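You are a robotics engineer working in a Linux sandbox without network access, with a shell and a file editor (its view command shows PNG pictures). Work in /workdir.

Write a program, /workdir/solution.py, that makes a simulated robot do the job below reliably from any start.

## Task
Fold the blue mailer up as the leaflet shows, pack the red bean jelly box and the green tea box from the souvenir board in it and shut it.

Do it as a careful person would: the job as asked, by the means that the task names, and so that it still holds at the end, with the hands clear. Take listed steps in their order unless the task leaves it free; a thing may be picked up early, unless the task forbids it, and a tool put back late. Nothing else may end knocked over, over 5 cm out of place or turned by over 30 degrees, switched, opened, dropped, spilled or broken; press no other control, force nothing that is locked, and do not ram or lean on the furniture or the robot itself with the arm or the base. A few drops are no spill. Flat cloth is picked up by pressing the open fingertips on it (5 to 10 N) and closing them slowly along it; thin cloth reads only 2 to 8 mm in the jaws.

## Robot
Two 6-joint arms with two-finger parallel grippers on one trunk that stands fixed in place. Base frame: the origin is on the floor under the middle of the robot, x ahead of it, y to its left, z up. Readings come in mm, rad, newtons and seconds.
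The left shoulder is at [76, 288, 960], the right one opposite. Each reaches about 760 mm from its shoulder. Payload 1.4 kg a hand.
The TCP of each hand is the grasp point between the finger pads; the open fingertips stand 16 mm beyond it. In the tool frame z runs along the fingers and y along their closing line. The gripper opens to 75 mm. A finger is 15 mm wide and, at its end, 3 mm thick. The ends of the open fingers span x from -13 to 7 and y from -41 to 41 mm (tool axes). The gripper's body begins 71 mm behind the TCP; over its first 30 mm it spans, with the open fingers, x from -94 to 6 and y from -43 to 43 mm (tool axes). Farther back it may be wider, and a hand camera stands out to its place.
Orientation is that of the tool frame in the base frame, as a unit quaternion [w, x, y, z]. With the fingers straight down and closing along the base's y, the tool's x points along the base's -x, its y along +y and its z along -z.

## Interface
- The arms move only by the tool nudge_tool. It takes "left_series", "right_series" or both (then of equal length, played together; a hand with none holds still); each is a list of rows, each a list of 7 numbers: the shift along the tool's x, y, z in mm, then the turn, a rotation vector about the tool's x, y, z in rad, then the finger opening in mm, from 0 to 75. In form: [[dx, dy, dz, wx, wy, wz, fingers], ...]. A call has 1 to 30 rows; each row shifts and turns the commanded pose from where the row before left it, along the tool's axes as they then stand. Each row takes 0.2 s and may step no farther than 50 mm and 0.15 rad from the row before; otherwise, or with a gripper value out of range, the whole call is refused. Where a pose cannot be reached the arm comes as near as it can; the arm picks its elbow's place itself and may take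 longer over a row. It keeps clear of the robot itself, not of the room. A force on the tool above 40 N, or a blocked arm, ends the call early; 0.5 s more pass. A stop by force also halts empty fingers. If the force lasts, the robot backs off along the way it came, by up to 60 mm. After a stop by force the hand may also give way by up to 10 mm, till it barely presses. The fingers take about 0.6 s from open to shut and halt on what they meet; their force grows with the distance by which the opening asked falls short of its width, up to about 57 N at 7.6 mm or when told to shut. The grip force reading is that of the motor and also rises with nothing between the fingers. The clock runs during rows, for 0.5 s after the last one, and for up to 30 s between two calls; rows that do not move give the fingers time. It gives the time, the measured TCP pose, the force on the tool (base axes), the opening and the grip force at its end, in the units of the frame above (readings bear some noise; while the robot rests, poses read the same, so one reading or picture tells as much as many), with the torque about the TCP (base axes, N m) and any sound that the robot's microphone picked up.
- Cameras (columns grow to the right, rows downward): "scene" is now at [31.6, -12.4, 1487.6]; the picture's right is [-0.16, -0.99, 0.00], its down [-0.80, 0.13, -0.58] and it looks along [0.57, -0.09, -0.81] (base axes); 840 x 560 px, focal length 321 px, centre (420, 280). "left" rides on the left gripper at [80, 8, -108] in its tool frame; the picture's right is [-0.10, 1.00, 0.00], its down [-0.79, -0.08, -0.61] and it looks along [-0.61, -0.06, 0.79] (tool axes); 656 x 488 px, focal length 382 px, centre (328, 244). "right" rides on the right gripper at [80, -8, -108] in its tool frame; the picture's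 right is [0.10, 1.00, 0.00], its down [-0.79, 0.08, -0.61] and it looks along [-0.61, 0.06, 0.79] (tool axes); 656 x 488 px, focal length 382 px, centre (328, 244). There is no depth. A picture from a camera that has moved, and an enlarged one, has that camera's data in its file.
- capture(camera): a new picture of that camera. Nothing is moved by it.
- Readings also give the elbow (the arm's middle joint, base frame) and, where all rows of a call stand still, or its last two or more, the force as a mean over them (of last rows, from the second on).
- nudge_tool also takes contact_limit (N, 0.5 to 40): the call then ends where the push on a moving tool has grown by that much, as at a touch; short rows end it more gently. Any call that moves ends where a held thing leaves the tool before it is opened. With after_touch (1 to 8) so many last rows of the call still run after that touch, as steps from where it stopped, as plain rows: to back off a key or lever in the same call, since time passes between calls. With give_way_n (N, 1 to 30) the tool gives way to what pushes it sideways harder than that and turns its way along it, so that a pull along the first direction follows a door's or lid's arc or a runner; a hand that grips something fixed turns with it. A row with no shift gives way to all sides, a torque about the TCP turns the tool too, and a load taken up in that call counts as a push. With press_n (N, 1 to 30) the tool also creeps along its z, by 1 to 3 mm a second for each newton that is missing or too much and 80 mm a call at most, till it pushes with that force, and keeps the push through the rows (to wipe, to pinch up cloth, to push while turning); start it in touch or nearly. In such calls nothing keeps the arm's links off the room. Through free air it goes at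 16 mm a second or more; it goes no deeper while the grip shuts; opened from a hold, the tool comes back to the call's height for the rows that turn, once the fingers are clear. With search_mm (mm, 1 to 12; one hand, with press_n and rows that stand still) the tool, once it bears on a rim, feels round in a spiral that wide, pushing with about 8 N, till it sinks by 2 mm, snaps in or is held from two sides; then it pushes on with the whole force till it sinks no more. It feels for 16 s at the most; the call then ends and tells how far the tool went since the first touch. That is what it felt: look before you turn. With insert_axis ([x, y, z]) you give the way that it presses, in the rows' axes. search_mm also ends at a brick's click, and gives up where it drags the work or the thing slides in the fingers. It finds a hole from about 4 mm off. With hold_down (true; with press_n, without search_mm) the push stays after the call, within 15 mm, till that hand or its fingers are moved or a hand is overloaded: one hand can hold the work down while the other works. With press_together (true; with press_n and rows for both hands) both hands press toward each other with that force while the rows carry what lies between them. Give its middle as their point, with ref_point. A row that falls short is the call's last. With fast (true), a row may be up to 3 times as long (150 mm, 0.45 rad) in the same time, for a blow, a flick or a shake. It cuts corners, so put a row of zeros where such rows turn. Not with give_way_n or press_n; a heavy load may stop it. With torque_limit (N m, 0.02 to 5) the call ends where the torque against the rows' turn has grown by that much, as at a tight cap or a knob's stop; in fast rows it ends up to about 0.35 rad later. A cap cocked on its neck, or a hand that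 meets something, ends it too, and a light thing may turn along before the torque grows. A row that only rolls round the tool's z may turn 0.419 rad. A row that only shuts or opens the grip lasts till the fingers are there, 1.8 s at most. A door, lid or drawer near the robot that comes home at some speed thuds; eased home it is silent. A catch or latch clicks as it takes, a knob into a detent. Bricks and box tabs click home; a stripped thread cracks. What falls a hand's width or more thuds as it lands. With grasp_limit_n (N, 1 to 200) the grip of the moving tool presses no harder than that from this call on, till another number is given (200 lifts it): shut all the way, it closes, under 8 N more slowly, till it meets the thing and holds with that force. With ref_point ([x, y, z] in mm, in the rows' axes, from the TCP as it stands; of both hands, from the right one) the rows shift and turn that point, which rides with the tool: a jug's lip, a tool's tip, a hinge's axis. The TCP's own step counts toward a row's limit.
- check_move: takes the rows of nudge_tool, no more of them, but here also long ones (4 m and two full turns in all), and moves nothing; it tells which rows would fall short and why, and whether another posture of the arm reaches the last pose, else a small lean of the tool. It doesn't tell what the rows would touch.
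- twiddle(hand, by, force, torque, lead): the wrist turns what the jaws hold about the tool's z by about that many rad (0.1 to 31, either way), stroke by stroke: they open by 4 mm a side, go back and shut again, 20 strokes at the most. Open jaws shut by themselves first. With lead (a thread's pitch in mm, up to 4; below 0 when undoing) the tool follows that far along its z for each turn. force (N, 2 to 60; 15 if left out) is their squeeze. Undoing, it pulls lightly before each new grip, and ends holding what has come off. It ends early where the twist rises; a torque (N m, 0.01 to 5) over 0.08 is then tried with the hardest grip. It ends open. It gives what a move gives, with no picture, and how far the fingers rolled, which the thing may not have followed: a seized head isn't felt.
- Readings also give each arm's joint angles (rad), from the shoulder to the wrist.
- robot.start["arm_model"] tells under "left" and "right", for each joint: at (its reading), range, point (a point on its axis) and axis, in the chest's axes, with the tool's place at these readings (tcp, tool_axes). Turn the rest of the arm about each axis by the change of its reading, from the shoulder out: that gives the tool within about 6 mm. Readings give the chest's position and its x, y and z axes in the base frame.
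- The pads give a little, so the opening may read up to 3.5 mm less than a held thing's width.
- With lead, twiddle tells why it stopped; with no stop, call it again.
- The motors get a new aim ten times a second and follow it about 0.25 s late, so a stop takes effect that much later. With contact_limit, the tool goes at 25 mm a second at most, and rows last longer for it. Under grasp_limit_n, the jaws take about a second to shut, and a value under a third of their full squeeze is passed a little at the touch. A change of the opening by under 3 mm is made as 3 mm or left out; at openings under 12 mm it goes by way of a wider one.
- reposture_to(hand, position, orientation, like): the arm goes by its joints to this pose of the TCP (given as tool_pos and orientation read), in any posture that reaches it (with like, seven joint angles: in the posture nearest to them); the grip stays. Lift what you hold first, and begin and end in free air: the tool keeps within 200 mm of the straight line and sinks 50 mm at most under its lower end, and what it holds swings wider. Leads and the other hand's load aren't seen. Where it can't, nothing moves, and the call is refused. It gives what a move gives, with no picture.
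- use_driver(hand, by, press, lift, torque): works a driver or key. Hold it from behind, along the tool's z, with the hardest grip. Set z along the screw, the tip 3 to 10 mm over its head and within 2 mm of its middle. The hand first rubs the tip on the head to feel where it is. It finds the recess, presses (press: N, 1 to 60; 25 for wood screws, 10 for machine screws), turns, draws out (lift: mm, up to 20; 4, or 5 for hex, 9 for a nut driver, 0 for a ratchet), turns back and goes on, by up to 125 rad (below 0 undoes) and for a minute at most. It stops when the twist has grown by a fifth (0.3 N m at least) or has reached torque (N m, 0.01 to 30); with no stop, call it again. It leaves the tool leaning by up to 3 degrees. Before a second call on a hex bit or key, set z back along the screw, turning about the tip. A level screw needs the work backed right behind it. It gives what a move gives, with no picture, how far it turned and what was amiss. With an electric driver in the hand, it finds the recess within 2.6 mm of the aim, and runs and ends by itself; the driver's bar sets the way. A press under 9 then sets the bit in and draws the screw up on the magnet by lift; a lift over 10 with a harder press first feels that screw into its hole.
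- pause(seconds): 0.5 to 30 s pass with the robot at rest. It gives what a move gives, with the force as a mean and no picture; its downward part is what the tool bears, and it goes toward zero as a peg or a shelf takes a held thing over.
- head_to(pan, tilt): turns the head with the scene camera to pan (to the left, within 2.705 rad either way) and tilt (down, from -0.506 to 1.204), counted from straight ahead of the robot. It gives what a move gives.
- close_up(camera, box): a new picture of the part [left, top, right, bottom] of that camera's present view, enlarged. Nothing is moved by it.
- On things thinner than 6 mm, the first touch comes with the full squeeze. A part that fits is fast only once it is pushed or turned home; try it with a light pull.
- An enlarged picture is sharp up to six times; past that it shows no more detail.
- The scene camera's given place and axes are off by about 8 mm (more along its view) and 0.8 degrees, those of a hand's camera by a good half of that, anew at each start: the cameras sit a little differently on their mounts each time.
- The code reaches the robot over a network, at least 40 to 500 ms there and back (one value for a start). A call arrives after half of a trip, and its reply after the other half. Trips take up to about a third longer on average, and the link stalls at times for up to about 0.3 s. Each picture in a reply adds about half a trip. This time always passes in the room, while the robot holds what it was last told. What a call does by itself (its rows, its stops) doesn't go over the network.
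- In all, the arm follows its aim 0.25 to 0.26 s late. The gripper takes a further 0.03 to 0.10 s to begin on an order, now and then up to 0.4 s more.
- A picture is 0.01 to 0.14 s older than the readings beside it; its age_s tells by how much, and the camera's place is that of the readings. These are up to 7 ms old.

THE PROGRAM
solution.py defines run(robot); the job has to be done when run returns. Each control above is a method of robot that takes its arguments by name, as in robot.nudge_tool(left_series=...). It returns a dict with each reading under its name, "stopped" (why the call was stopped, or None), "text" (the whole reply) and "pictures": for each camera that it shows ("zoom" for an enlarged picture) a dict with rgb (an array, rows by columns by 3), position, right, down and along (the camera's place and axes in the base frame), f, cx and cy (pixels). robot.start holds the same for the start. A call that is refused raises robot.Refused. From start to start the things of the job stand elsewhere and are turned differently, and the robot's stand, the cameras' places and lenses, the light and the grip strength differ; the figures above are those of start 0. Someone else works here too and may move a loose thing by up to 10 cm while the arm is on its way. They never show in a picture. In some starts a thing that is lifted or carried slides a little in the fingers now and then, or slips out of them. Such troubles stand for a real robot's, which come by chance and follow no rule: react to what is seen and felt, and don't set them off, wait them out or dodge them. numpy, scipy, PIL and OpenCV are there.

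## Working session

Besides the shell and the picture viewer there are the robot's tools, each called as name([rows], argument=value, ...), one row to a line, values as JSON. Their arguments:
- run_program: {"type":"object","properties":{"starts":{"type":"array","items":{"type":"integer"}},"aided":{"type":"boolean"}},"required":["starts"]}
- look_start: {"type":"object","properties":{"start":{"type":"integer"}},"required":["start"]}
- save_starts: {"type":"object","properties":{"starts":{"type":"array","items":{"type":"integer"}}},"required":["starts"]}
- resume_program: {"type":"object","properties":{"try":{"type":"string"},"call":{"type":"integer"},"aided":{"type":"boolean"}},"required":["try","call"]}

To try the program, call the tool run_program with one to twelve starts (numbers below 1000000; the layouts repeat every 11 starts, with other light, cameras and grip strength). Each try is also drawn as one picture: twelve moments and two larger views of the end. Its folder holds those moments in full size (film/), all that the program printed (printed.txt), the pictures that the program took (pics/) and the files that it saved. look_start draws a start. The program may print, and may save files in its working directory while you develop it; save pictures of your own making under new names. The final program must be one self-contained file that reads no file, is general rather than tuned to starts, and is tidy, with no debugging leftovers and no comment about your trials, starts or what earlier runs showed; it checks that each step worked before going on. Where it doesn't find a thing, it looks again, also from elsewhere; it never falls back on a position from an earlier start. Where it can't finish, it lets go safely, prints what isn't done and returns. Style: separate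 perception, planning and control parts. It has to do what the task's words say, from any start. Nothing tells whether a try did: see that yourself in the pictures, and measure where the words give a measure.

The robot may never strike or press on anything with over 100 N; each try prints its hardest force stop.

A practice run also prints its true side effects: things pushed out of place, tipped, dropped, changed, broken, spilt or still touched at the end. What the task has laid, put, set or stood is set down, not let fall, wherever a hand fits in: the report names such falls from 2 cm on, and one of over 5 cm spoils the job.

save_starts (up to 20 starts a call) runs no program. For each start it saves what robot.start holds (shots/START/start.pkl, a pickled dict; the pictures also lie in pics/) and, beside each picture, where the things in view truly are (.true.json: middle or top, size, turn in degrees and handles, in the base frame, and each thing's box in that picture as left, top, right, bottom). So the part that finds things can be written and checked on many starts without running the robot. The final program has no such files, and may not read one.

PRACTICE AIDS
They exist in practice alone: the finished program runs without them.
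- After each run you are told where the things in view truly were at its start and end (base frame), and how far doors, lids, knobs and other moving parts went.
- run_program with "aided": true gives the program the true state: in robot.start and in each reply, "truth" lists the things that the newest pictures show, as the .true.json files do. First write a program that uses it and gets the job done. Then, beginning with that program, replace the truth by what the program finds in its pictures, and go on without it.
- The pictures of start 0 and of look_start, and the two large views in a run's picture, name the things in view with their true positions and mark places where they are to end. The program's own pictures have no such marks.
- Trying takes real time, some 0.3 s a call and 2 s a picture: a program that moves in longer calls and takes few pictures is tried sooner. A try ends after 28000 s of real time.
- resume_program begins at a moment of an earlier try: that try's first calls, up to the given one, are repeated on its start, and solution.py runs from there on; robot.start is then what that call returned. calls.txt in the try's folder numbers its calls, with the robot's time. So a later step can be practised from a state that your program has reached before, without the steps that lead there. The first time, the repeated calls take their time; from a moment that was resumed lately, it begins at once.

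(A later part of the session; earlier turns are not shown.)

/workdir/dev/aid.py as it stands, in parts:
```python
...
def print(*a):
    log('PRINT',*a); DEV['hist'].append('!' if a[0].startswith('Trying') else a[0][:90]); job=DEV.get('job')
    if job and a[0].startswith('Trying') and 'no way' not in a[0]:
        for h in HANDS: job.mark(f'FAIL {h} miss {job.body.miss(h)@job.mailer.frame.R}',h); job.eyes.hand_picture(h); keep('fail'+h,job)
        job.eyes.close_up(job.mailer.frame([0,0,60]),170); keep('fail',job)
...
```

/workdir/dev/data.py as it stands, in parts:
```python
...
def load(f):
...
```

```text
truly, at the end (base frame, mm): blue mailer middle [408.0, 118.0, 746.0], turned -63.0 degrees; red bean jelly box middle [428.0, 96.0, 757.0], turned -153.0 degrees; blue mailer inside top [411.0, 120.0, 748.0], turned -63.0 degrees; blue mailer left wall top middle [367.0, 199.0, 812.0], turned to 85.0 degrees (shut 90.0, open 0.0); blue mailer left outer wall middle [366.0, 202.0, 779.0], turned to 89.6 degrees (shut 90.0, open 0.0); blue mailer left back ear middle [395.0, 212.0, 777.0], turned to 89.5 degrees (shut 90.0, open 0.0); blue mailer left inner wall middle [369.0, 195.0, 780.0], turned to 94.3 degrees (shut 90.0, open 0.0); blue mailer left lid wing middle [373.0, 189.0, 785.0], turned to 97.8 degrees (shut 90.0, open 0.0); blue mailer left front ear middle [339.0, 184.0, 778.0], turned to 89.5 degrees (shut 90.0, open 0.0); blue mailer lid middle [408.0, 118.0, 809.0], turned to 91.4 degrees (shut 90.0, open 0.0); blue mailer back wall middle [458.0, 143.0, 779.0], turned to 91.0 degrees (shut 90.0, open 0.0)
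truly, parts that move: blue mailer front wall turns from 90 (shut) to 0 (open) degrees: 0 at the start, 0 to 138.4 on the way, 89.3 at the end; blue mailer left front ear turns from 90 (shut) to 0 (open) degrees: -0 at the start, -5.1 to 152.8 on the way, 89.5 at the end; blue mailer left outer wall turns from 90 (shut) to 0 (open) degrees: -0 at the start, -0 to 90.4 on the way, 89.6 at the end; blue mailer left wall top turns from 90 (shut) to 0 (open) degrees: 0 at the start, 0 to 98.4 on the way, 85 at the end; blue mailer right front ear turns from 90 (shut) to 0 (open) degrees: -0 at the start, -5.1 to 154.7 on the way, 89.5 at the end; blue mailer left inner wall turns from 90 (shut) to 0 (open) degrees: 0 at the start, 0 to 109.4 on the way, 94.3 at the end; blue mailer back wall turns from 90 (shut) to 0 (open) degrees: -0 at the start, -0 to 149.3 on the way, 91 at the end; blue mailer right outer wall turns from 90 (shut) to 0 (open) degrees: -0 at the start, -0.1 to 90.4 on the way, 89.6 at the end
DONE rais-front ~ rais-tuck lift-lid ~ fold-the fold-the ~ ~ fold-bearL ~ fold-bearR fold-fearL fold-fearR rais-L set-back roll-L rais-R roll-R ~ pack-red pack-green fold-wingL fold-wingR bend-tuck tuck-lid shut-lid The mailer is folded up, packed and shut. cpu 124 wall 2268

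start 3006: the program ran to its end; ended at 1713 s after 806 calls; force stops 0; side effects: none; picture: runs/091_start3006/film.png
truly, at the start (base frame, mm): blue mailer middle [460.0, 40.0, 743.0], turned -128.0 degrees; red bean jelly box middle [440.0, -352.0, 758.0], turned -147.0 degrees; blue mailer inside top [463.0, 37.0, 744.0], turned -128.0 degrees; green tea box middle [492.0, -430.0, 757.0], turned -147.0 degrees; blue mailer left front ear middle [462.0, 184.0, 743.0], turned to -0.0 degrees (shut 90.0, open 0.0); blue mailer front wall middle [390.0, 94.0, 743.0], turned to 0.0 degrees (shut 90.0, open 0.0); souvenir board middle [467.0, -393.0, 746.0], turned -147.0 degrees; blue mailer left inner wall middle [582.0, 195.0, 743.0], turned to 0.0 degrees (shut 90.0, open 0.0); blue mailer left wall top middle [560.0, 167.0, 743.0], turned to 0.0 degrees (shut 90.0, open 0.0); blue mailer left outer wall middle [538.0, 139.0, 743.0], turned to -0.0 degrees (shut 90.0, open 0.0)
truly, at the end (base frame, mm): blue mailer middle [448.0, 108.0, 743.0], turned -64.0 degrees; blue mailer inside top [451.0, 109.0, 744.0], turned -64.0 degrees; green tea box middle [439.0, 140.0, 754.0], turned -149.0 degrees; souvenir board middle [467.0, -393.0, 746.0], turned -147.0 degrees; blue mailer left wall top middle [408.0, 188.0, 808.0], turned to 84.5 degrees (shut 90.0, open 0.0); blue mailer left outer wall middle [406.0, 191.0, 775.0], turned to 89.6 degrees (shut 90.0, open 0.0); blue mailer left back ear middle [435.0, 202.0, 773.0], turned to 89.5 degrees (shut 90.0, open 0.0); blue mailer left inner wall middle [409.0, 185.0, 776.0], turned to 94.8 degrees (shut 90.0, open 0.0); blue mailer left front ear middle [379.0, 174.0, 774.0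], turned to 89.5 degrees (shut 90.0, open 0.0); blue mailer left lid wing middle [415.0, 177.0, 782.0], turned to 101.4 degrees (shut 90.0, open 0.0)
truly, parts that move: blue mailer left front ear turns from 90 (shut) to 0 (open) degrees: -0 at the start, -11.3 to 158 on the way, 89.5 at the end; blue mailer front wall turns from 90 (shut) to 0 (open) degrees: 0 at the start, 0 to 141.8 on the way, 89.5 at the end; blue mailer left inner wall turns from 90 (shut) to 0 (open) degrees: 0 at the start, 0 to 106.6 on the way, 94.8 at the end; blue mailer left wall top turns from 90 (shut) to 0 (open) degrees: 0 at the start, 0 to 98.1 on the way, 84.5 at the end; blue mailer left outer wall turns from 90 (shut) to 0 (open) degrees: -0 at the start, -0 to 90.4 on the way, 89.6 at the end; blue mailer left back ear turns from 90 (shut) to 0 (open) degrees: 0 at the start, -45.4 to 146.4 on the way, 89.5 at the end; blue mailer right front ear turns from 90 (shut) to 0 (open) degrees: -0 at the start, -11.3 to 156 on the way, 89.5 at the end; blue mailer back wall turns from 90 (shut) to 0 (open) degrees: -0 at the start, -0.1 to 152.4 on the way, 90.9 at the end
DONE rais-front ~ rais-tuck ~ lift-lid fold-the ~ fold-the ~ fold-bearL fold-bearR fold-fearL fold-fearR rais-L set-back roll-L rais-R roll-R pack-red pack-green fold-wingL fold-wingL fold-wingR bend-tuck ~ tuck-lid shut-lid shut-lid The mailer is folded up, packed and shut. cpu 148 wall 2758

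start 3007: the program ran to its end; ended at 1362 s after 727 calls; force stops 0; side effects: none; picture: runs/091_start3007/film.png
truly, at the start (base frame, mm): blue mailer middle [455.0, -51.0, 736.0], turned -117.0 degrees; red bean jelly box middle [440.0, -319.0, 751.0], turned -151.0 degrees; blue mailer inside top [458.0, -53.0, 738.0], turned -117.0 degrees; green tea box middle [486.0, -404.0, 750.0], turned -151.0 degrees; blue mailer right inner wall middle [365.0, -226.0, 736.0], turned to 0.0 degrees (shut 90.0, open 0.0); souvenir board middle [464.0, -364.0, 740.0], turned -151.0 degrees; blue mailer right wall top middle [381.0, -195.0, 736.0], turned to 0.0 degrees (shut 90.0, open 0.0); blue mailer front wall middle [376.0, -11.0, 736.0], turned to 0.0 degrees (shut 90.0, open 0.0); blue mailer right outer wall middle [397.0, -163.0, 736.0], turned to -0.0 degrees (shut 90.0, open 0.0); blue mailer right front ear middle [324.0, -113.0, 736.0], turned to -0.0 degrees (shut 90.0, open 0.0); blue mailer right back ear middle [480.0, -193.0, 736.0], turned to 0.0 degrees (shut 90.0, open 0.0); blue mailer left front ear middle [429.0, 91.0, 736.0], turned to -0.0 degrees (shut 90.0, open 0.0); blue mailer right lid wing middle [564.0, -226.0, 736.0], turned to 0.0 degrees (shut 90.0, open 0.0); blue mailer left outer wall middle [512.0, 61.0, 736.0], turned to -0.0 degrees (shut 90.0, open 0.0); blue mailer left wall top middle [529.0, 93.0, 736.0], turned to 0.0 degrees (shut 90.0, open 0.0); blue mailer back wall middle [534.0, -92.0, 736.0], turned to -0.0 degrees (shut 90.0, open 0.0)
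truly, at the end (base frame, mm): blue mailer middle [440.0, 114.0, 736.0], turned -63.0 degrees; blue mailer inside top [444.0, 115.0, 738.0], turned -63.0 degrees; souvenir board middle [464.0, -364.0, 740.0], turned -151.0 degrees; blue mailer left wall top middle [399.0, 194.0, 801.0], turned to 86.8 degrees (shut 90.0, open 0.0); blue mailer left outer wall middle [397.0, 197.0, 769.0], turned to 89.6 degrees (shut 90.0, open 0.0); blue mailer left back ear middle [426.0, 208.0, 767.0], turned to 89.5 degrees (shut 90.0, open 0.0); blue mailer left inner wall middle [400.0, 190.0, 770.0], turned to 92.5 degrees (shut 90.0, open 0.0); blue mailer left front ear middle [371.0, 179.0, 767.0], turned to 89.5 degrees (shut 90.0, open 0.0); blue mailer left lid wing middle [405.0, 184.0, 775.0], turned to 99.7 degrees (shut 90.0, open 0.0); blue mailer lid middle [440.0, 114.0, 799.0], turned to 91.4 degrees (shut 90.0, open 0.0)
truly, parts that move: blue mailer right inner wall turns from 90 (shut) to 0 (open) degrees: 0 at the start, -0.1 to 106.9 on the way, 91.5 at the end; blue mailer right wall top turns from 90 (shut) to 0 (open) degrees: 0 at the start, -0.2 to 98.6 on the way, 87.8 at the end; blue mailer front wall turns from 90 (shut) to 0 (open) degrees: 0 at the start, 0 to 141.1 on the way, 89.4 at the end; blue mailer right outer wall turns from 90 (shut) to 0 (open) degrees: -0 at the start, -0.2 to 90.4 on the way, 89.6 at the end; blue mailer right front ear turns from 90 (shut) to 0 (open) degrees: -0 at the start, -9.8 to 148.1 on the way, 89.5 at the end; blue mailer right back ear turns from 90 (shut) to 0 (open) degrees: 0 at the start, -30.2 to 145.2 on the way, 89.5 at the end; blue mailer left front ear turns from 90 (shut) to 0 (open) degrees: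 -0 at the start, -9.8 to 150.6 on the way, 89.5 at the end; blue mailer right lid wing turns from 90 (shut) to 0 (open) degrees: 0 at the start, 0 to 168.2 on the way, 99.3 at the end
DONE rais-front ~ rais-tuck lift-lid ~ fold-the fold-the ~ fold-bearL fold-bearR fold-fearL fold-fearR rais-L ~ set-back roll-L rais-R roll-R pack-red pack-green fold-wingL fold-wingR bend-tuck ~ tuck-lid shut-lid The mailer is folded up, packed and shut. cpu 108 wall 2173

start 3008: the program ran to its end; ended at 1629 s after 848 calls; force stops 0; side effects: none; picture: runs/091_start3008/film.png
truly, at the start (base frame, mm): blue mailer middle [441.0, 222.0, 742.0], turned -67.0 degrees; red bean jelly box middle [571.0, -101.0, 756.0], turned -116.0 degrees; blue mailer inside top [444.0, 224.0, 744.0], turned -67.0 degrees; green tea box middle [663.0, -146.0, 756.0], turned -116.0 degrees; blue mailer front wall middle [359.0, 187.0, 742.0], turned to 0.0 degrees (shut 90.0, open 0.0); blue mailer left front ear middle [315.0, 293.0, 742.0], turned to -0.0 degrees (shut 90.0, open 0.0); blue mailer right front ear middle [406.0, 82.0, 742.0], turned to -0.0 degrees (shut 90.0, open 0.0); blue mailer left outer wall middle [391.0, 338.0, 742.0], turned to -0.0 degrees (shut 90.0, open 0.0); blue mailer right outer wall middle [491.0, 107.0, 742.0], turned to -0.0 degrees (shut 90.0, open 0.0); blue mailer left wall top middle [376.0, 371.0, 742.0], turned to 0.0 degrees (shut 90.0, open 0.0); blue mailer right wall top middle [505.0, 74.0, 742.0], turned to 0.0 degrees (shut 90.0, open 0.0); blue mailer left inner wall middle [362.0, 403.0, 742.0], turned to 0.0 degrees (shut 90.0, open 0.0); blue mailer back wall middle [523.0, 258.0, 742.0], turned to -0.0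 degrees (shut 90.0, open 0.0); blue mailer right inner wall middle [519.0, 41.0, 742.0], turned to 0.0 degrees (shut 90.0, open 0.0); blue mailer left back ear middle [475.0, 363.0, 742.0], turned to 0.0 degrees (shut 90.0, open 0.0); blue mailer right back ear middle [567.0, 151.0, 742.0], turned to 0.0 degrees (shut 90.0, open 0.0)
truly, at the end (base frame, mm): blue mailer middle [426.0, 98.0, 742.0], turned -99.0 degrees; blue mailer left wall top middle [439.0, 187.0, 807.0], turned to 87.3 degrees (shut 90.0, open 0.0); blue mailer left front ear middle [408.0, 192.0, 774.0], turned to 89.5 degrees (shut 90.0, open 0.0); blue mailer left outer wall middle [439.0, 190.0, 775.0], turned to 89.6 degrees (shut 90.0, open 0.0); blue mailer left inner wall middle [438.0, 183.0, 775.0], turned to 92.0 degrees (shut 90.0, open 0.0); blue mailer left lid wing middle [439.0, 176.0, 781.0], turned to 97.0 degrees (shut 90.0, open 0.0); blue mailer front wall middle [369.0, 106.0, 774.0], turned to 89.4 degrees (shut 90.0, open 0.0); blue mailer tuck flap middle [372.0, 106.0, 773.0], turned to 88.2 degrees (shut 90.0, open 0.0); blue mailer lid middle [426.0, 98.0, 805.0], turned to 91.4 degrees (shut 90.0, open 0.0)
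truly, parts that move: blue mailer front wall turns from 90 (shut) to 0 (open) degrees: 0 at the start, 0 to 144.2 on the way, 89.4 at the end; blue mailer left front ear turns from 90 (shut) to 0 (open) degrees: -0 at the start, -17.2 to 144.3 on the way, 89.5 at the end; blue mailer right front ear turns from 90 (shut) to 0 (open) degrees: -0 at the start, -17.2 to 154.5 on the way, 89.5 at the end; blue mailer left outer wall turns from 90 (shut) to 0 (open) degrees: -0 at the start, -0 to 90.4 on the way, 89.6 at the end; blue mailer right outer wall turns from 90 (shut) to 0 (open) degrees: -0 at the start, -0 to 90.4 on the way, 89.6 at the end; blue mailer left wall top turns from 90 (shut) to 0 (open) degrees: 0 at the start, 0 to 98.2 on the way, 87.3 at the end; blue mailer right wall top turns from 90 (shut) to 0 (open) degrees: 0 at the start, -0.3 to 98.6 on the way, 87.4 at the end; blue mailer left inner wall turns from 90 (shut) to 0 (open) degrees: 0 at the start, 0 to 110.3 on the way, 92 at the end
DONE rais-front rais-front ~ rais-tuck ~ lift-lid fold-the fold-the ~ fold-bearL fold-bearR fold-fearL fold-fearR rais-L set-back roll-L rais-R roll-R pack-red pack-green ! pack-green fold-wingL fold-wingR bend-tuck tuck-lid ! tuck-lid tuck-lid shut-lid The mailer is folded up, packed and shut. cpu 127 wall 2580

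start 3009: the program ran to its end; ended at 1495 s after 835 calls; force stops 0; side effects: none; picture: runs/091_start3009/film.png
truly, at the start (base frame, mm): blue mailer middle [471.0, 228.0, 750.0], turned 52.0 degrees; red bean jelly box middle [443.0, -78.0, 765.0], turned -144.0 degrees; blue mailer inside top [468.0, 231.0, 751.0], turned 52.0 degrees; green tea box middle [496.0, -149.0, 764.0], turned -144.0 degrees; blue mailer left back ear middle [331.0, 192.0, 750.0], turned to 0.0 degrees (shut 90.0, open 0.0); blue mailer left lid wing middle [267.0, 254.0, 750.0], turned to 0.0 degrees (shut 90.0, open 0.0); blue mailer back wall middle [401.0, 284.0, 750.0], turned to -0.0 degrees (shut 90.0, open 0.0); blue mailer lid middle [333.0, 338.0, 750.0], turned to -0.0 degrees (shut 90.0, open 0.0); blue mailer left outer wall middle [393.0, 129.0, 750.0], turned to -0.0 degrees (shut 90.0, open 0.0); blue mailer left wall top middle [371.0, 101.0, 750.0], turned to 0.0 degrees (shut 90.0, open 0.0); blue mailer left inner wall middle [349.0, 74.0, 750.0], turned to 0.0 degrees (shut 90.0, open 0.0); blue mailer tuck flap middle [267.0, 389.0, 750.0], turned to -0.0 degrees (shut 90.0, open 0.0); blue mailer right lid wing middle [398.0, 421.0, 750.0], turned to 0.0 degrees (shut 90.0, open 0.0); blue mailer right back ear middle [474.0, 373.0, 750.0], turned to 0.0 degrees (shut 90.0, open 0.0); blue mailer left front ear middle [469.0, 84.0, 750.0], turned to -0.0 degrees (shut 90.0, open 0.0); blue mailer front wall middle [541.0, 174.0, 750.0], turned to 0.0 degrees (shut 90.0, open 0.0)
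truly, at the end (base frame, mm): blue mailer middle [417.0, 148.0, 750.0], turned -63.0 degrees; red bean jelly box middle [440.0, 129.0, 762.0], turned -151.0 degrees; blue mailer inside top [421.0, 150.0, 751.0], turned -63.0 degrees; green tea box middle [413.0, 178.0, 761.0], turned -151.0 degrees; blue mailer left wall top middle [376.0, 229.0, 816.0], turned to 81.6 degrees (shut 90.0, open 0.0); blue mailer left outer wall middle [374.0, 232.0, 783.0], turned to 89.6 degrees (shut 90.0, open 0.0); blue mailer left inner wall middle [378.0, 225.0, 784.0], turned to 97.7 degrees (shut 90.0, open 0.0); blue mailer left front ear middle [348.0, 214.0, 781.0], turned to 89.5 degrees (shut 90.0, open 0.0); blue mailer left lid wing middle [382.0, 219.0, 789.0], turned to 97.9 degrees (shut 90.0, open 0.0); blue mailer lid middle [418.0, 149.0, 813.0], turned to 91.4 degrees (shut 90.0, open 0.0); blue mailer back wall middle [467.0, 174.0, 783.0], turned to 91.0 degrees (shut 90.0, open 0.0); blue mailer tuck flap middle [369.0, 124.0, 781.0], turned to 88.2 degrees (shut 90.0, open 0.0); blue mailer front wall middle [367.0, 122.0, 782.0], turned to 89.4 degrees (shut 90.0, open 0.0)
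truly, parts that move: blue mailer left back ear turns from 90 (shut) to 0 (open) degrees: 0 at the start, -32.2 to 145.6 on the way, 89.5 at the end; blue mailer left lid wing turns from 90 (shut) to 0 (open) degrees: 0 at the start, 0 to 165.2 on the way, 97.9 at the end; blue mailer back wall turns from 90 (shut) to 0 (open) degrees: -0 at the start, -0.1 to 149.2 on the way, 91 at the end; blue mailer lid turns from 90 (shut) to 0 (open) degrees: -0 at the start, -37.2 to 91.4 on the way, 91.4 at the end; blue mailer left outer wall turns from 90 (shut) to 0 (open) degrees: -0 at the start, -0 to 90.4 on the way, 89.6 at the end; blue mailer left wall top turns from 90 (shut) to 0 (open) degrees: 0 at the start, -0.1 to 98.3 on the way, 81.6 at the end; blue mailer left inner wall turns from 90 (shut) to 0 (open) degrees: 0 at the start, 0 to 107.5 on the way, 97.7 at the end; blue mailer tuck flap turns from 90 (shut) to 0 (open) degrees: -0 at the start, -4.5 to 115.3 on the way, 88.2 at the end
DONE rais-front rais-tuck ~ ! rais-front ~ rais-tuck lift-lid fold-the fold-the ~ fold-bearL ~ fold-bearR fold-fearL fold-fearR rais-L set-back roll-L rais-R roll-R pack-red ~ pack-green fold-wingL fold-wingR bend-tuck tuck-lid shut-lid The mailer is folded up, packed and shut. cpu 136 wall 2513

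start 3010: the simulator could not run this start; take another

start 3012: the program ran to its end; ended at 1598 s after 918 calls; force stops 2, the hardest at 62 N; side effects: none; picture: runs/091_start3012/film.png
truly, at the start (base frame, mm): blue mailer middle [380.0, 290.0, 748.0], turned -90.0 degrees; red bean jelly box middle [583.0, -46.0, 763.0], turned 47.0 degrees; blue mailer inside top [384.0, 290.0, 749.0], turned -90.0 degrees; green tea box middle [511.0, 20.0, 763.0], turned 47.0 degrees; blue mailer front wall middle [291.0, 290.0, 748.0], turned to 0.0 degrees (shut 90.0, open 0.0); blue mailer right front ear middle [292.0, 175.0, 748.0], turned to -0.0 degrees (shut 90.0, open 0.0); blue mailer left front ear middle [293.0, 405.0, 748.0], turned to -0.0 degrees (shut 90.0, open 0.0); blue mailer right outer wall middle [379.0, 164.0, 748.0], turned to -0.0 degrees (shut 90.0, open 0.0); blue mailer left outer wall middle [381.0, 416.0, 748.0], turned to -0.0 degrees (shut 90.0, open 0.0); blue mailer right wall top middle [379.0, 128.0, 748.0], turned to 0.0 degrees (shut 90.0, open 0.0); blue mailer back wall middle [469.0, 289.0, 748.0], turned to -0.0 degrees (shut 90.0, open 0.0); blue mailer left wall top middle [381.0, 451.0, 748.0], turned to 0.0 degrees (shut 90.0, open 0.0); blue mailer right inner wall middle [379.0, 92.0, 748.0], turned to 0.0 degrees (shut 90.0, open 0.0); blue mailer right back ear middle [467.0, 174.0, 748.0], turned to 0.0 degrees (shut 90.0, open 0.0); blue mailer left back ear middle [468.0, 404.0, 748.0], turned to 0.0 degrees (shut 90.0, open 0.0); blue mailer left inner wall middle [381.0, 487.0, 748.0], turned to 0.0 degrees (shut 90.0, open 0.0)
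truly, at the end (base frame, mm): blue mailer middle [300.0, 373.0, 804.0], turned -55.0 degrees; red bean jelly box middle [583.0, -46.0, 763.0], turned 47.0 degrees; green tea box middle [511.0, 20.0, 763.0], turned 47.0 degrees; blue mailer left front ear middle [271.0, 463.0, 846.0], turned to 87.8 degrees (shut 90.0, open 0.0); blue mailer front wall middle [318.0, 385.0, 870.0], turned to 80.5 degrees (shut 90.0, open 0.0); blue mailer left inner wall middle [298.0, 504.0, 816.0], turned to 74.2 degrees (shut 90.0, open 0.0); blue mailer left wall top middle [267.0, 514.0, 813.0], turned to 21.1 degrees (shut 90.0, open 0.0); blue mailer left outer wall middle [256.0, 480.0, 808.0], turned to 51.9 degrees (shut 90.0, open 0.0); blue mailer right front ear middle [384.0, 300.0, 853.0], turned to 43.6 degrees (shut 90.0, open 0.0); blue mailer back wall middle [335.0, 397.0, 748.0], turned to 80.6 degrees (shut 90.0, open 0.0); blue mailer lid middle [406.0, 448.0, 748.0], turned to 0.0 degrees (shut 90.0, open 0.0); blue mailer right back ear middle [386.0, 321.0, 773.0], turned to 86.1 degrees (shut 90.0, open 0.0); blue mailer right outer wall middle [374.0, 270.0, 804.0], turned to 1.1 degrees (shut 90.0, open 0.0); blue mailer tuck flap middle [474.0, 496.0, 749.0], turned to 1.9 degrees (shut 90.0, open 0.0); blue mailer right wall top middle [395.0, 242.0, 804.0], turned to 1.2 degrees (shut 90.0, open 0.0); blue mailer right lid wing middle [467.0, 361.0, 748.0], turned to 0.9 degrees (shut 90.0, open 0.0)
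truly, parts that move: blue mailer front wall turns from 90 (shut) to 0 (open) degrees: 0 at the start, 0 to 134.6 on the way, 80.5 at the end; blue mailer right front ear turns from 90 (shut) to 0 (open) degrees: -0 at the start, -0.6 to 151.8 on the way, 43.6 at the end; blue mailer left front ear turns from 90 (shut) to 0 (open) degrees: -0 at the start, -0.6 to 155.9 on the way, 87.8 at the end; blue mailer right outer wall turns from 90 (shut) to 0 (open) degrees: -0 at the start, -0.6 to 9.9 on the way, 1.1 at the end; blue mailer left outer wall turns from 90 (shut) to 0 (open) degrees: -0 at the start, -0 to 90.5 on the way, 51.9 at the end; blue mailer right wall top turns from 90 (shut) to 0 (open) degrees: 0 at the start, -0.2 to 1.2 on the way, 1.2 at the end; blue mailer back wall turns from 90 (shut) to 0 (open) degrees: -0 at the start, -0.6 to 142.4 on the way, 80.6 at the end; blue mailer left wall top turns from 90 (shut) to 0 (open) degrees: 0 at the start, -8.1 to 72.5 on the way, 21.1 at the end
DONE rais-front rais-front ! rais-front ~ ! rais-front ~ rais-tuck rais-tuck ~ lift-lid fold-the ~ fold-the ~ fold-bearL ~ fold-bearL fold-bearR fold-fearL fold-fearR ~ set-back rais-L set-back set-back ~ roll-L set-back roll-L set-back roll-L ! Gave up (the mailer was lost from sight): the mailer is not folded up, the red bean jelly  cpu 209 wall 2671
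```

```bash
cd /workdir && cp dev/sol_090.py solution.py; python dev/sag.py | tail -11; awk '/STEP fold up the front wall/{f=1} f' runs/091_start2000/log.txt | awk '/STEP fold in the ear bearL/{exit} 1' | cut -c1-160; echo ....; awk '/STEP raise the side wall L/{f=1} f' runs/091_start2000/log.txt | grep -v -E "take #|slide #" | head -70 | cut -c1-420
```

```text
091_2000 F77 B85(10N 148) u67 u78 u84 rollLl[b81 f78] u81 rollLl[b84 f82] u84 rollLl[b84 f82] STOP u84 rollLl[b84 f82] STOP u84 rollLl[b84 f82] STOP
091_3001 F78 B89(17N 148) u71 rollLl[b88 f79] click rollRr[b88 f88] click
091_3002 F77 B86(14N 147) u71 u85 u85 rollLl[b85 f81] click rollRr[b89 f88] click
091_3003 F80 B88(11N 148) u69 rollLl[b88 f83] click rollRr[b88 f88] click
091_3004 F80 B88(14N 148) u71 rollLl[b88 f83] click rollRr[b88 f88] click
091_3005 F79 B89(14N 148) u72 rollLl[b89 f81] click rollRr[b89 f88] STOP click
091_3006 F83 B92(13N 149) u76 rollLl[b91 f84] click rollRr[b91 f88] click
091_3007 F80 B88(13N 148) u73 rollLl[b88 f83] click rollRr[b88 f88] click
091_3008 F86 B88(12N 148) u73 rollLl[b89 f84] click rollRr[b89 f88] STOP click
091_3009 F79 B89(10N 148) u73 rollLl[b88 f81] click rollRr[b88 f88] click
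091_3012 F78 B83(12N 147) u67 u76 u82 rollLl[b82 f76] u82 rollLl[b82 f80] STOP u82 rollLl[b82 f80] STOP STOP
STEP fold up the front wall: left 3.1 3.1 #233 t=426
  take #241 [ 30 -94  31] g17/0 F2,5
  take #242 [ 31 -93  32] g2/55 F5,5
  take #243 [ 30 -92  31] g2/56 F9,5
  fold_fron #244 [ 28 -31  44] g2/57 F9,5
  fold_fron #245 [ 29 -22  38] g3/10 F10,5
  overbend 8N after 0 #246 [ 29 -22  37] g3/10 F9,5
  overbend 10N after 132 #247 [ 29 -21  36] g3/10 F11,6
  overbend 13N after 133 #248 [ 28 -17  33] g5/10 F11,5
  overbend 16N after 139 #249 [ 29 -17  32] g5/11 F13,6
  overbend 18N after 140 #250 [ 29 -13  27] g7/9 F13,5
  overbend 18N after 147 #251 [ 28 -12  27] g7/10 F14,5
  overbend 17N after 148 #252 [ 29 -13  27] g7/10 F12,6
  overbend 17N after 147 #253 [ 29 -13  27] g7/10 F13,5
  overbend 17N after 147 #254 [ 29 -13  27] g7/10 F12,5
  fold_fron #255 [ 30 -56  84] g20/0 F8,6
SAW #259 0.96 back=62 front=77 x=428 y=330 yaw=-8 
STEP fold up the back wall: left inf inf #259 t=477
  SLIDE [420. 280.] -28 via [424. 305.] -18
  take #262 [ 60 -66  45] g17/0 F4,5
  take #263 [ 60 -65  45] g2/57 F2,7
  take #264 [ 60 -65  44] g2/56 F7,4
  slide #265 [  35 -127   45] g2/56 F6,5
  slide #268 [ 59 -73  76] g17/0 F5,5
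SAW #272 0.97 back=60 x=422 y=285 yaw=-28 
STEP fold up the back wall: left 8.6 8.6 #272 t=524
  fold_back #284 [  2 122  93] g0/41 F1,16
  fold_back #285 [ 4  4 46] g0/42 F10,17
  overbend 8N after 0 #286 [ 4  4 41] g0/42 F11,16
  overbend 10N after 144 #287 [ 4  3 39] g0/42 F11,16
  overbend 12N after 146 #288 [ 3  3 36] g0/41 F11,17
  overbend 11N after 148 #289 [ 4  3 37] g0/42 F9,16
  overbend 11N after 147 #290 [ 3  4 36] g0/41 F10,16
  overbend 10N after 148 #291 [ 4  3 37] g0/42 F9,16
  fold_back #292 [  2  73 119] g0/41 F9,17
SAW #298 0.95 back=85 bearL=-6 bearR=-6 
....
STEP raise the side wall L: left 4.7 4.7 #464 t=929
  raise_sid #475 [-28 -55  65] g2/56 F5,6
  raise_sid #479 [-210  -32    7] g0/41 F10,11
  raise_sid #480 [-210  -32   29] g0/42 F6,8
  raise_sid #481 [-87 -30 122] g0/42 F6,11
  raise_sid #483 [-182  -31   86] g0/42 F7,12
SAW #492 0.83 back=78 front=78 innerL=3 outerL=47 topL=3 x=404 
STEP set the back wall upright: right 0.8 0.8 #492 t=993
  true_up #506 [69 77 46] g0/43 F8,20
  true_up #508 [68 67 49] g0/43 F3,20
  true_up #509 [66 63 52] g0/43 F10,22
  true_up #511 [66 77 54] g0/43 F7,21
SAW #517 0.83 back=84 x=407 
STEP set the back wall upright: right 0.3 0.3 #517 t=1044
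  true_up #531 [66 73 52] g0/43 F4,20
  true_up #534 [66 64 52] g0/43 F3,21
  true_up #535 [65 60 51] g0/43 F6,22
  true_up #537 [67 77 53] g0/43 F8,21
SAW #543 0.81 yaw=-112 
STEP roll the side wall L: left 17.5 17.5 #543 t=1098
  SLIDE [380. 250.] -103 via [393. 239.] -107
SAW #559 0.83 x=378 y=249 yaw=-103 
STEP roll the side wall L: left inf inf #559 t=1128
  SLIDE [365. 250.] -96 via [371. 250.] -100
SAW #573 0.84 back=81 x=365 yaw=-96 
STEP roll the side wall L: left 5.7 5.7 #573 t=1150
  ROLLPOSE left [([-200, 6, 77], 0), ([-186, 6, 89], 0), ([-134, 6, 119], np.int64(20)), ([-98, 6, 117], np.int64(45)), ([-80, 6, 100], np.int64(62)), ([-71, 6, 74], np.int64(72)), ([-70, 6, 48], np.int64(70)), ([-72, 6, 34], np.int64(61)), ([-77, 6, 23], np.int64(49)), ([-81, 6, 17], np.int64(35)), ([-93, 6, 13], 30), ([-93, 6, 89], 30)] [[-0.0, -0.91, -0.41], [-1.0, -0.0, -0.0], [0.0, 0.41, -0.91]]
  roll_side #593 [-188    3   87] g0/43 F5,14 front=88 y=244
  roll_side #596 [-133    4  117] g20/0 F6,14 innerL=2 outerL=76 topL=2
  roll_side #599 [-99   4 116] g45/0 F6,14 bearL=90 fearL=90 innerL=9 outerL=90 topL=11
  roll_side #602 [-80   4 101] g62/0 F3,14 innerL=14 topL=36
  roll_side #605 [-68   5  73] g72/0 F4,14 innerL=30 topL=51
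  roll_side #608 [-70   4  47] g69/1 F4,14 innerL=40 outerL=88 topL=70
  roll_side #613 [-71   2  32] g61/0 F4,15 innerL=53 topL=75
  roll_side #618 [-75   2  21] g49/0 F5,15 innerL=71 topL=73
  roll_side #621 [-79   3  15] g35/0 F4,14 innerL=83
  roll_side #624 [-92   4  14] g8/33 F17,14 back=82 innerL=111 outerL=90 topL=69
  roll_side #627 [-92   2  11] g8/33 F28,14 
  roll_side #631 [-80   2  13] g35/0 F2,14 innerL=95 outerL=88 topL=61
  roll_side #634 [-92   3   4] g8/56 F7,13 innerL=112 outerL=90 topL=68
  roll_side #637 [-92   1   1] g9/10 F21,12 
  roll_side #641 [-79  -8   5] g35/1 F5,13 innerL=96 outerL=88 topL=60
  roll_side #644 [-91  -6   3] g8/56 F14,12 innerL=113 outerL=90 topL=67
  roll_side #647 [-92  -8   1] g9/9 F25,13 
  roll_side #651 [-89   9  90] g30/0 F3,12 bearL=87 fearL=88 innerL=67 outerL=52 topL=41
SAW #662 0.78 bearL=26 front=82 innerL=88 outerL=44 topL=83 y=255 ERR bearL-61 outerL-7 topL+42 innerL+21
STEP set the back wall upright: right 0.8 0.8 #662 t=1233
  true_up #675 [68 83 96] g0/43 F9,21
  true_up #678 [ 66  66 100] g0/43 F4,20
  true_up #679 [ 66  56 101] g0/43 F12,20
  true_up #681 [ 68  86 104] g0/43 F6,20
SAW #688 0.82 back=84 bearL=19 innerL=55 outerL=49 topL=54 x=368 ERR bearL-68
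STEP roll the side wall L: left 5.1 5.1 #688 t=1284
  ROLLPOSE left [([-143, -24, 85], np.float64(74.20870117036563)), ([-115, -6, 57], np.float64(74.20870117036563)), ([-93, -6, 58], np.float64(74.20870117036563)), ([-73, -6, 52], np.float64(74.20870117036563)), ([-72, -6, 34], np.int64(61)), ([-77, -6, 23], np.int64(49)), ([-81, -6, 17], np.int64(35)), ([-93, -6, 13], 30), ([-93, -6, 89], 30)] [[-0.0, -0.91, -0.41], [-1.0, -0.0, -0.0], [0.0, 0.41, -0.91]]
  roll_side #707 [-117   -5   59] g74/0 F2,14 front=88 y=249
  roll_side #710 [-94  -6  61] g74/0 F5,15 outerL=56
  roll_side #714 [-73  -4  53] g74/0 F3,15 outerL=75
  roll_side #717 [-72  -5  34] g61/3 F8,17 bearL=97 innerL=90 outerL=80 topL=28
  roll_side #722 [-73  -5  27] g55/45 F27,15 back=86 bearL=92 innerL=127 outerL=83 topL=-4
  roll_side #727 [-81 -12  14] g35/0 F4,14 bearL=89 innerL=121 outerL=89 topL=33
  roll_side #730 [-93 -12   9] g8/56 F10,13 fearL=90 innerL=122 outerL=90 topL=57
  roll_side #733 [-93 -13   2] g9/6 F15,12 innerL=119 topL=60
  roll_side #737 [-80 -12  13] g35/1 F4,13 innerL=112 outerL=88 topL=43
  roll_side #740 [-93 -11   7] g8/56 F11,13 innerL=122 outerL=90 topL=57
  roll_side #743 [-93 -12   1] g9/10 F22,13 innerL=119 topL=61
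  roll_side #747 [-81 -14   8] g35/0 F5,13 innerL=111 outerL=89 topL=45
  roll_side #750 [-92 -15   5] g8/42 F11,13 innerL=121 outerL=90 topL=58
  roll_side #753 [-93 -16   1] g9/9 F22,12 innerL=119 topL=61
  roll_side #757 [-88  -4  90] g30/0 F4,12 bearL=87 fearL=88 innerL=75 outerL=52 topL=29 x=370
SAW #768 0.81 bearL=15 topL=52 y=260 ERR bearL-72 topL+23 innerL-20
```

```bash
cd /workdir && cat > dev/sag2.py <<'E'
import glob,re,sys,pickle
for d in sorted(glob.glob('runs/08[7-9]_*')+glob.glob('runs/09[1-9]_*')):
    out=[];on=False
    for f in sorted(glob.glob(d+'/look_*.pkl')):
        k=pickle.load(open(f,'rb')); s=k['seen'][2]; t=k['true'][2]
        if s['back']>78: on=True
        if on:
            out.append(f"{k['last'][0][-5:]} {s['back']:.1f}/{t['back']:.1f}"+(f" e{s['bearL']:.0f} @{k['seen'][0][0]:.0f},{k['seen'][0][1]:.0f}" if len(out)==0 else ''))
            if len(out)>3: break
    print(d[5:].replace('start',''),' | '.join(out))
E
python dev/sag2.py
```

```text
087_55 d-the 89.7/89.5 e-18 @462,136 | ~ 80.9/80.5 | bearL 77.7/76.1 | bearR 73.8/72.2
087_56 d-the 87.8/86.1 e-10 @448,193 | ~ 75.3/74.6 | bearL 73.3/73.0 | bearR 73.1/73.4
087_57 d-the 90.8/90.2 e-20 @435,232 | ~ 82.2/80.7 | bearL 76.9/75.8 | bearR 71.3/71.1
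087_58 d-the 90.3/90.4 e-20 @484,160 | ~ 82.4/82.8 | bearL 74.4/74.7 | ~ 74.8/74.7
087_59 d-the 89.4/89.4 e-17 @465,90 | ~ 82.7/83.0 | bearL 77.3/75.8 | bearR 74.5/71.6
087_60 d-the 88.4/87.7 e-14 @444,192 | ~ 80.2/78.7 | bearL 76.7/75.1 | bearR 72.9/72.0
087_61 d-the 86.1/85.6 e-6 @425,214 | ~ 83.1/78.7 | bearL 77.3/72.9 | bearR 64.0/63.7
087_63 d-the 91.2/89.9 e-19 @477,132 | ~ 81.8/82.4 | bearL 79.2/79.9 | ~ 79.0/79.0
087_64 d-the 84.9/85.2 e-6 @406,258 | ~ 79.3/78.7 | bearL 76.0/75.7 | bearR 66.4/67.5
087_65 d-the 89.2/88.6 e-15 @420,259 | ~ 74.9/74.1 | ~ 74.9/73.8 | bearL 74.8/74.2
087_67 d-the 83.6/84.0 e0 @454,237 | ~ 69.5/69.5 | ~ 69.0/69.0 | d-the 89.5/88.3
087_73 d-the 111.2/65.1 e4 @462,280 | d-the 110.6/65.1 | d-the 112.6/65.1 | d-the 106.5/65.1
088_66 d-the 90.3/90.7 e-22 @463,137 | ~ 84.7/84.8 | ~ 84.1/83.7 | bearL 79.5/79.4
088_68 d-the 88.8/88.4 e-14 @414,208 | ~ 78.0/77.5 | ~ 76.2/75.8 | bearL 72.6/71.5
088_69 d-the 92.6/92.0 e-24 @466,110 | ~ 85.6/84.9 | bearL 80.9/80.7 | bearR 77.4/77.4
088_70 d-the 88.9/89.1 e-16 @468,92 | ~ 84.1/84.5 | bearL 77.5/77.1 | bearR 74.5/73.2
088_71 d-the 87.9/87.7 e-13 @454,194 | ~ 79.9/79.0 | bearL 74.8/74.3 | bearR 74.4/72.8
088_72 d-the 87.9/87.7 e-13 @420,132 | ~ 73.2/73.8 | ~ 73.0/73.4 | bearL 72.3/71.6
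088_74 d-the 90.3/90.1 e-19 @476,110 | ~ 85.2/85.3 | bearL 79.0/78.1 | ~ 77.1/77.2
088_75 d-the 89.4/89.3 e-18 @479,231 | ~ 77.5/77.3 | ~ 77.4/76.3 | bearL 79.5/78.8
088_76 d-the 89.0/87.3 e-12 @422,210 | ~ 83.7/82.6 | bearL 77.3/76.0 | bearR 70.5/70.6
088_83 d-the 88.8/88.8 e-16 @428,223 | ~ 82.1/82.1 | bearL 78.9/79.0 | ~ 76.5/76.9
088_84 d-the 89.1/89.1 e-15 @446,237 | ~ 80.9/80.8 | bearL 75.1/75.0 | ~ 74.9/74.3
088_95 d-the 102.1/64.1 e74 @444,249 | d-the 72.6/64.1 | d-the 84.3/64.1 | d-the 103.7/64.1
089_106 d-the 88.8/88.3 e-14 @468,215 | ~ 79.1/78.6 | bearL 77.7/77.2 | ~ 77.1/76.5
089_117 d-the 94.5/92.7 e-27 @432,141 | ~ 82.4/82.0 | bearL 78.0/77.8 | ~ 78.2/77.9
089_128 d-the 90.8/90.5 e-20 @462,211 | ~ 82.1/81.6 | bearL 79.3/78.9 | ~ 77.7/77.5
089_77 d-the 89.0/87.9 e-13 @462,136 | ! 88.8/87.7 | ~ 78.3/77.7 | bearL 76.0/75.7
089_78 d-the 87.8/87.7 e-11 @443,242 | ~ 74.1/74.2 | bearL 71.3/71.6 | bearR 71.3/72.7
089_79 d-the 91.2/90.6 e-22 @425,236 | ~ 79.0/78.6 | bearL 79.0/77.8 | bearR 72.7/72.8
089_80 d-the 88.9/88.5 e-15 @483,125 | ~ 82.8/81.5 | bearL 76.8/76.5 | bearR 73.9/74.1
089_81 d-the 89.2/88.4 e-14 @481,167 | bearL 79.8/79.1 | ~ 77.5/76.6 | bearR 74.3/73.5
089_82 d-the 87.0/87.2 e-11 @433,209 | ~ 75.0/74.6 | bearL 71.8/71.3 | bearR 71.4/71.4
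089_85 d-the 88.1/88.2 e-13 @480,136 | ~ 85.6/84.5 | bearL 76.6/75.2 | ~ 76.3/75.0
089_94 d-the 89.5/89.9 e-20 @419,132 | ~ 76.0/76.2 | bearL 74.9/75.0 | ~ 74.3/74.5
089_96 d-the 90.3/90.1 e-19 @491,190 | ~ 84.4/84.1 | bearL 78.5/78.4 | ~ 78.8/78.5
091_2000 d-the 84.6/84.2 e-6 @421,284 | ~ 81.9/80.2 | bearL 75.6/74.7 | bearR 66.9/64.6
091_3001 d-the 88.7/88.2 e-13 @477,234 | ~ 74.2/74.7 | bearL 72.4/72.6 | bearL 76.0/75.9
091_3002 d-the 86.0/84.8 e-6 @419,207 | ~ 71.5/71.2 | bearL 74.4/74.0 | bearR 70.8/71.9
091_3003 d-the 88.4/87.9 e-14 @475,137 | ~ 80.9/80.5 | bearL 75.4/74.9 | bearR 69.0/67.7
091_3004 d-the 87.6/87.3 e-13 @439,226 | ~ 74.5/73.9 | bearL 72.4/71.8 | ~ 72.2/72.0
091_3005 d-the 88.7/88.4 e-15 @429,213 | ~ 72.0/72.5 | ~ 72.2/72.5 | bearL 72.5/72.6
091_3006 d-the 91.8/91.2 e-23 @451,60 | ~ 84.1/83.9 | bearL 75.8/76.0 | bearR 75.7/74.9
091_3007 d-the 88.3/88.3 e-13 @485,186 | ~ 83.2/82.0 | bearL 76.7/76.0 | bearR 72.9/72.3
091_3008 d-the 88.5/88.6 e-14 @448,190 | ~ 77.6/78.1 | bearL 77.5/76.8 | bearR 73.4/72.5
091_3009 d-the 89.0/88.6 e-15 @439,237 | ~ 86.0/85.5 | bearL 79.4/78.2 | ~ 76.9/77.0
091_3012 d-the 82.9/83.1 e0 @421,282 | ~ 79.4/79.1 | bearL 76.4/76.1 | ~ 76.0/76.1
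```

```bash
cd /workdir && awk '/STEP roll the side wall L/{n++} n>=4' runs/091_start3012/log.txt | grep -v -E "take #|slide #" | cut -c1-330 | head -40; grep -h -B6 -A6 "PRINT Trying" runs/091_start3008/log.txt | cut -c1-200
```

```text
STEP roll the side wall L: left 5.0 5.0 #819 t=1461
  ROLLPOSE left [([-148, -24, 84], 75), ([-119, -6, 57], 75), ([-95, -6, 60], 75), ([-73, -6, 54], 75), ([-72, -6, 34], np.int64(61)), ([-77, -6, 23], np.int64(49)), ([-81, -6, 17], np.int64(35)), ([-93, -6, 13], 30), ([-93, -6, 89], 30)] [[0.0, -0.91, -0.41], [-1.0, 0.0, -0.0], [0.0, 0.41, -0.91]]
  roll_side #843 [-119   -7   56] g75/0 F2,14 front=89
  roll_side #846 [-96  -7  59] g75/0 F5,15 outerL=54 y=229
  roll_side #850 [-74  -6  52] g75/0 F4,16 bearL=86 outerL=75
  roll_side #853 [-73  -7  34] g61/4 F6,14 bearL=97 innerL=97 outerL=80 topL=17 x=397
  roll_side #858 [-74  -6  29] g57/52 F23,14 innerL=122 outerL=84 topL=-6
  roll_side #863 [-74  -8  21] g55/50 F30,13 back=85 innerL=126 outerL=87
  STOP 866 stopped in row 3 (left hand): the force on the tool passed its limit at 62 N (the readings
PRINT Trying to roll the side wall L: a move ended early: stopped in row 3 (left hand): the force on the tool passed its limit at 62 N (the readings are from after the stop); the commanded pose is now the measured one
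  FAIL left miss [0. 0. 0.] #866 [-92  -3   4] g8/56 F2,1 bearL=90 innerL=124 outerL=90 topL=56 x=399
  FAIL right miss [0. 0. 0.] #868 [ 17 -58  44] g3/56 F1,2 
  STOP 878 stopped in row 2 (left hand): the held thing left the tool; the commanded pose is now the 
SAW #886 0.00 back=124 bearL=-27 bearR=96 fearR=89 front=109 innerL=-1 lid=24 outerL=33 outerR=75 topL=-1 tuck=-3 wingL=55 wingR=73 x=401 y=295 yaw=-92 ERR x+151 y+18 yaw-34 front+26 back+41 lid+24 fearR+46 bearR+10 outerR+76 wingR+72 outerL-57 topL-35 innerL-123 wingL+56
SAW #887 0.36 back=54 bearL=7 bearR=67 fearR=86 front=124 innerL=56 innerR=100 lid=4 outerL=7 outerR=0 topL=52 topR=100 tuck=-7 wingL=13 wingR=10 x=409 y=508 yaw=-75 ERR x-26 y+138 yaw-17 front+41 back-30 tuck-10 fearR+43 bearR-19 wingR+10 outerL-82 topL+18 innerL-66 wingL+14
SAW #888 0.36 innerL=60 topL=60 ERR x-26 y+138 yaw-17 front+41 back-29 tuck-10 fearR+43 bearR-19 wingR+10 outerL-82 topL+26 innerL-62 wingL+14
SAW #892 0.00 back=121 bearL=76 bearR=93 front=104 innerL=10 innerR=0 lid=24 outerL=27 outerR=72 topL=10 topR=0 tuck=-0 wingL=-8 wingR=64 x=404 y=292 yaw=-100 ERR x+155 y+19 yaw-42 front+21 back+38 lid+24 fearR+43 bearR+7 outerR+73 wingR+63 outerL-63 topL-24 innerL-112 wingL-7
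SAW #893 0.33 back=50 bearL=7 bearR=70 fearL=-6 front=126 innerL=56 innerR=36 lid=3 outerL=14 outerR=0 topL=52 topR=36 wingL=16 wingR=4 y=502 yaw=-74 ERR x-23 y+131 yaw-17 front+43 back-33 fearR+43 bearR-16 fearL-96 outerL-76 topL+18 innerL-66 wingL+17
SAW #894 0.35 back=58 bearL=-6 bearR=67 fearL=91 lid=-2 outerL=9 topL=56 tuck=-7 wingL=19 ERR x-24 y+132 yaw-17 front+41 back-25 tuck-10 fearR+43 bearR-19 outerL-80 topL+22 innerL-66 wingL+20
SAW #898 0.05 back=118 bearL=76 bearR=93 fearR=92 front=95 innerL=33 innerR=0 lid=28 outerL=23 outerR=72 topL=33 topR=0 tuck=-4 wingL=-2 wingR=61 x=397 y=272 yaw=-96 ERR x+168 yaw-39 front+12 back+35 lid+28 tuck-6 fearR+49 bearR+7 outerR+73 wingR+60 outerL-67 innerL-89
SAW #899 0.37 back=56 bearL=7 bearR=63 fearL=-5 fearR=86 front=125 innerL=36 innerR=100 lid=1 outerL=55 outerR=0 topL=36 topR=100 tuck=-8 wingL=40 wingR=1 y=514 yaw=-74 ERR x-35 y+134 yaw-17 front+42 back-27 tuck-10 fearR+43 bearR-24 fearL-94 outerL-34 innerL-86 wingL+41
SAW #900 0.32 bearR=69 fearL=-11 innerL=39 innerR=124 lid=4 outerL=47 topL=39 topR=124 tuck=-4 wingL=28 x=401 y=509 ERR x-30 y+133 yaw-17 front+41 back-28 tuck-7 fearR+43 bearR-18 fearL-100 outerL-43 innerL-83 wingL+29
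SAW #904 0.04 back=118 bearL=76 bearR=87 fearL=90 innerL=-1 innerR=3 lid=32 outerL=30 outerR=78 topL=-1 topR=3 tuck=-0 wingL=-2 wingR=118 y=260 yaw=-85 ERR x+180 yaw-27 front+42 back+35 lid+32 fearR+43 outerR+79 wingR+117 outerL-59 topL-35 innerL-123
SAW #905 0.35 back=52 bearR=67 innerL=56 innerR=101 lid=3 outerL=35 outerR=0 topL=52 topR=101 tuck=-7 wingL=1 wingR=1 x=407 y=499 yaw=-74 ERR x-19 y+132 yaw-17 front+42 back-31 tuck-9 fearR+43 bearR-19 outerL-54 topL+19 innerL-66
SAW #906 0.35 bearL=70 wingL=-2 wingR=7 ERR x-19 y+132 yaw-17 front+42 back-29 tuck-9 fearR+43 bearR-19 wingR+7 outerL-55 topL+18 innerL-66
SAW #910 0.01 back=115 bearL=76 bearR=87 fearL=12 fearR=-1 front=64 innerL=14 innerR=0 outerL=13 outerR=72 topL=14 topR=0 tuck=80 wingL=88 wingR=1 x=437 y=232 yaw=-95 ERR x+224 y+15 yaw-38 front-19 back+32 tuck+78 fearR-44 outerR+73 fearL-78 outerL-76 topL-20 innerL-108 wingL+89
PRINT Gave up (the mailer was lost from sight): the mailer is not folded up, the red bean jelly box is not packed, the green tea box is not packed, the lid is not shut.
STEP pack the green tea box: right 4.7 4.7 #566 t=1119
  pick #571 [223 255  16] g75/0 F4,3
  pick #572 [222 255  15] g56/0 F6,2
  pick #573 [222 256  15] g45/8 F1,3
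  pack #574 [225 252  66] g44/8 F4,2
  STOP 575 stopped in row 4 (right hand): the held thing left the tool; the commanded pose is now the
PRINT Trying to pack the green tea box: the box is not in the fingers as it should be
  FAIL left miss [-0.7 -0.7  0. ] #580 [-383 -155  229] g0/37 F1,4 back=89 front=89 gw=-120 gx=642 gy=-145 gz=756 innerL=94 outerL=90 outerR=90 rw=177 rx=421 ry=122 rz=753 topL=85 topR=81 tuck=4 x=418
  FAIL right miss [ 0.5 -0.5  1. ] #582 [ 29 -37 105] g0/6 F4,1 innerR=98
SAW #595 0.79  
GOOD gre (array([ 636.7, -137.1]), 60, array([78.6, 41.7, 20.9])) err [-0.9  0.6  0. ]
STEP pack the green tea box: right 4.0 4.0 #599 t=1166
  pick #608 [221 236  16] g75/0 F6,2
--
STEP tuck the lid in: left 8.0 8.0 #725 t=1409
  tuck_in #734 [ 45  56 191] g75/0 F15,10
  tuck_in #737 [ 45  25 171] g62/0 F3,9
  tuck_in #740 [ 45   6 145] g55/0 F7,10
  tuck_in #743 [ 45  -5 130] g47/15 F11,9
  STOP 744 stopped in row 6 (left hand): the held thing left the tool; the commanded pose is now the 
PRINT Trying to tuck the lid in: the left hand is held up
  FAIL left miss [ 4.3 13.7 17.9] #747 [ 49  -9 124] g46/2 F16,7 bearR=90 fearR=90 gw=176 gx=431 gy=60 gz=753 innerR=93 lid=38 rx=430 ry=118 topL=87 topR=86 tuck=115 wingL=97 wingR=103 x=428 y=88 yaw=
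  FAIL right miss [ -0.7   1.3 -11.3] #749 [93  4 58] g0/36 F7,16 
SAW #762 0.79 lid=21 tuck=69 x=411 y=94 
STEP tuck the lid in: left 2.9 2.9 #762 t=1471
  tuck_in #775 [ 26  22 174] g75/0 F7,17
  tuck_in #777 [ 26   4 149] g61/0 F5,16
```

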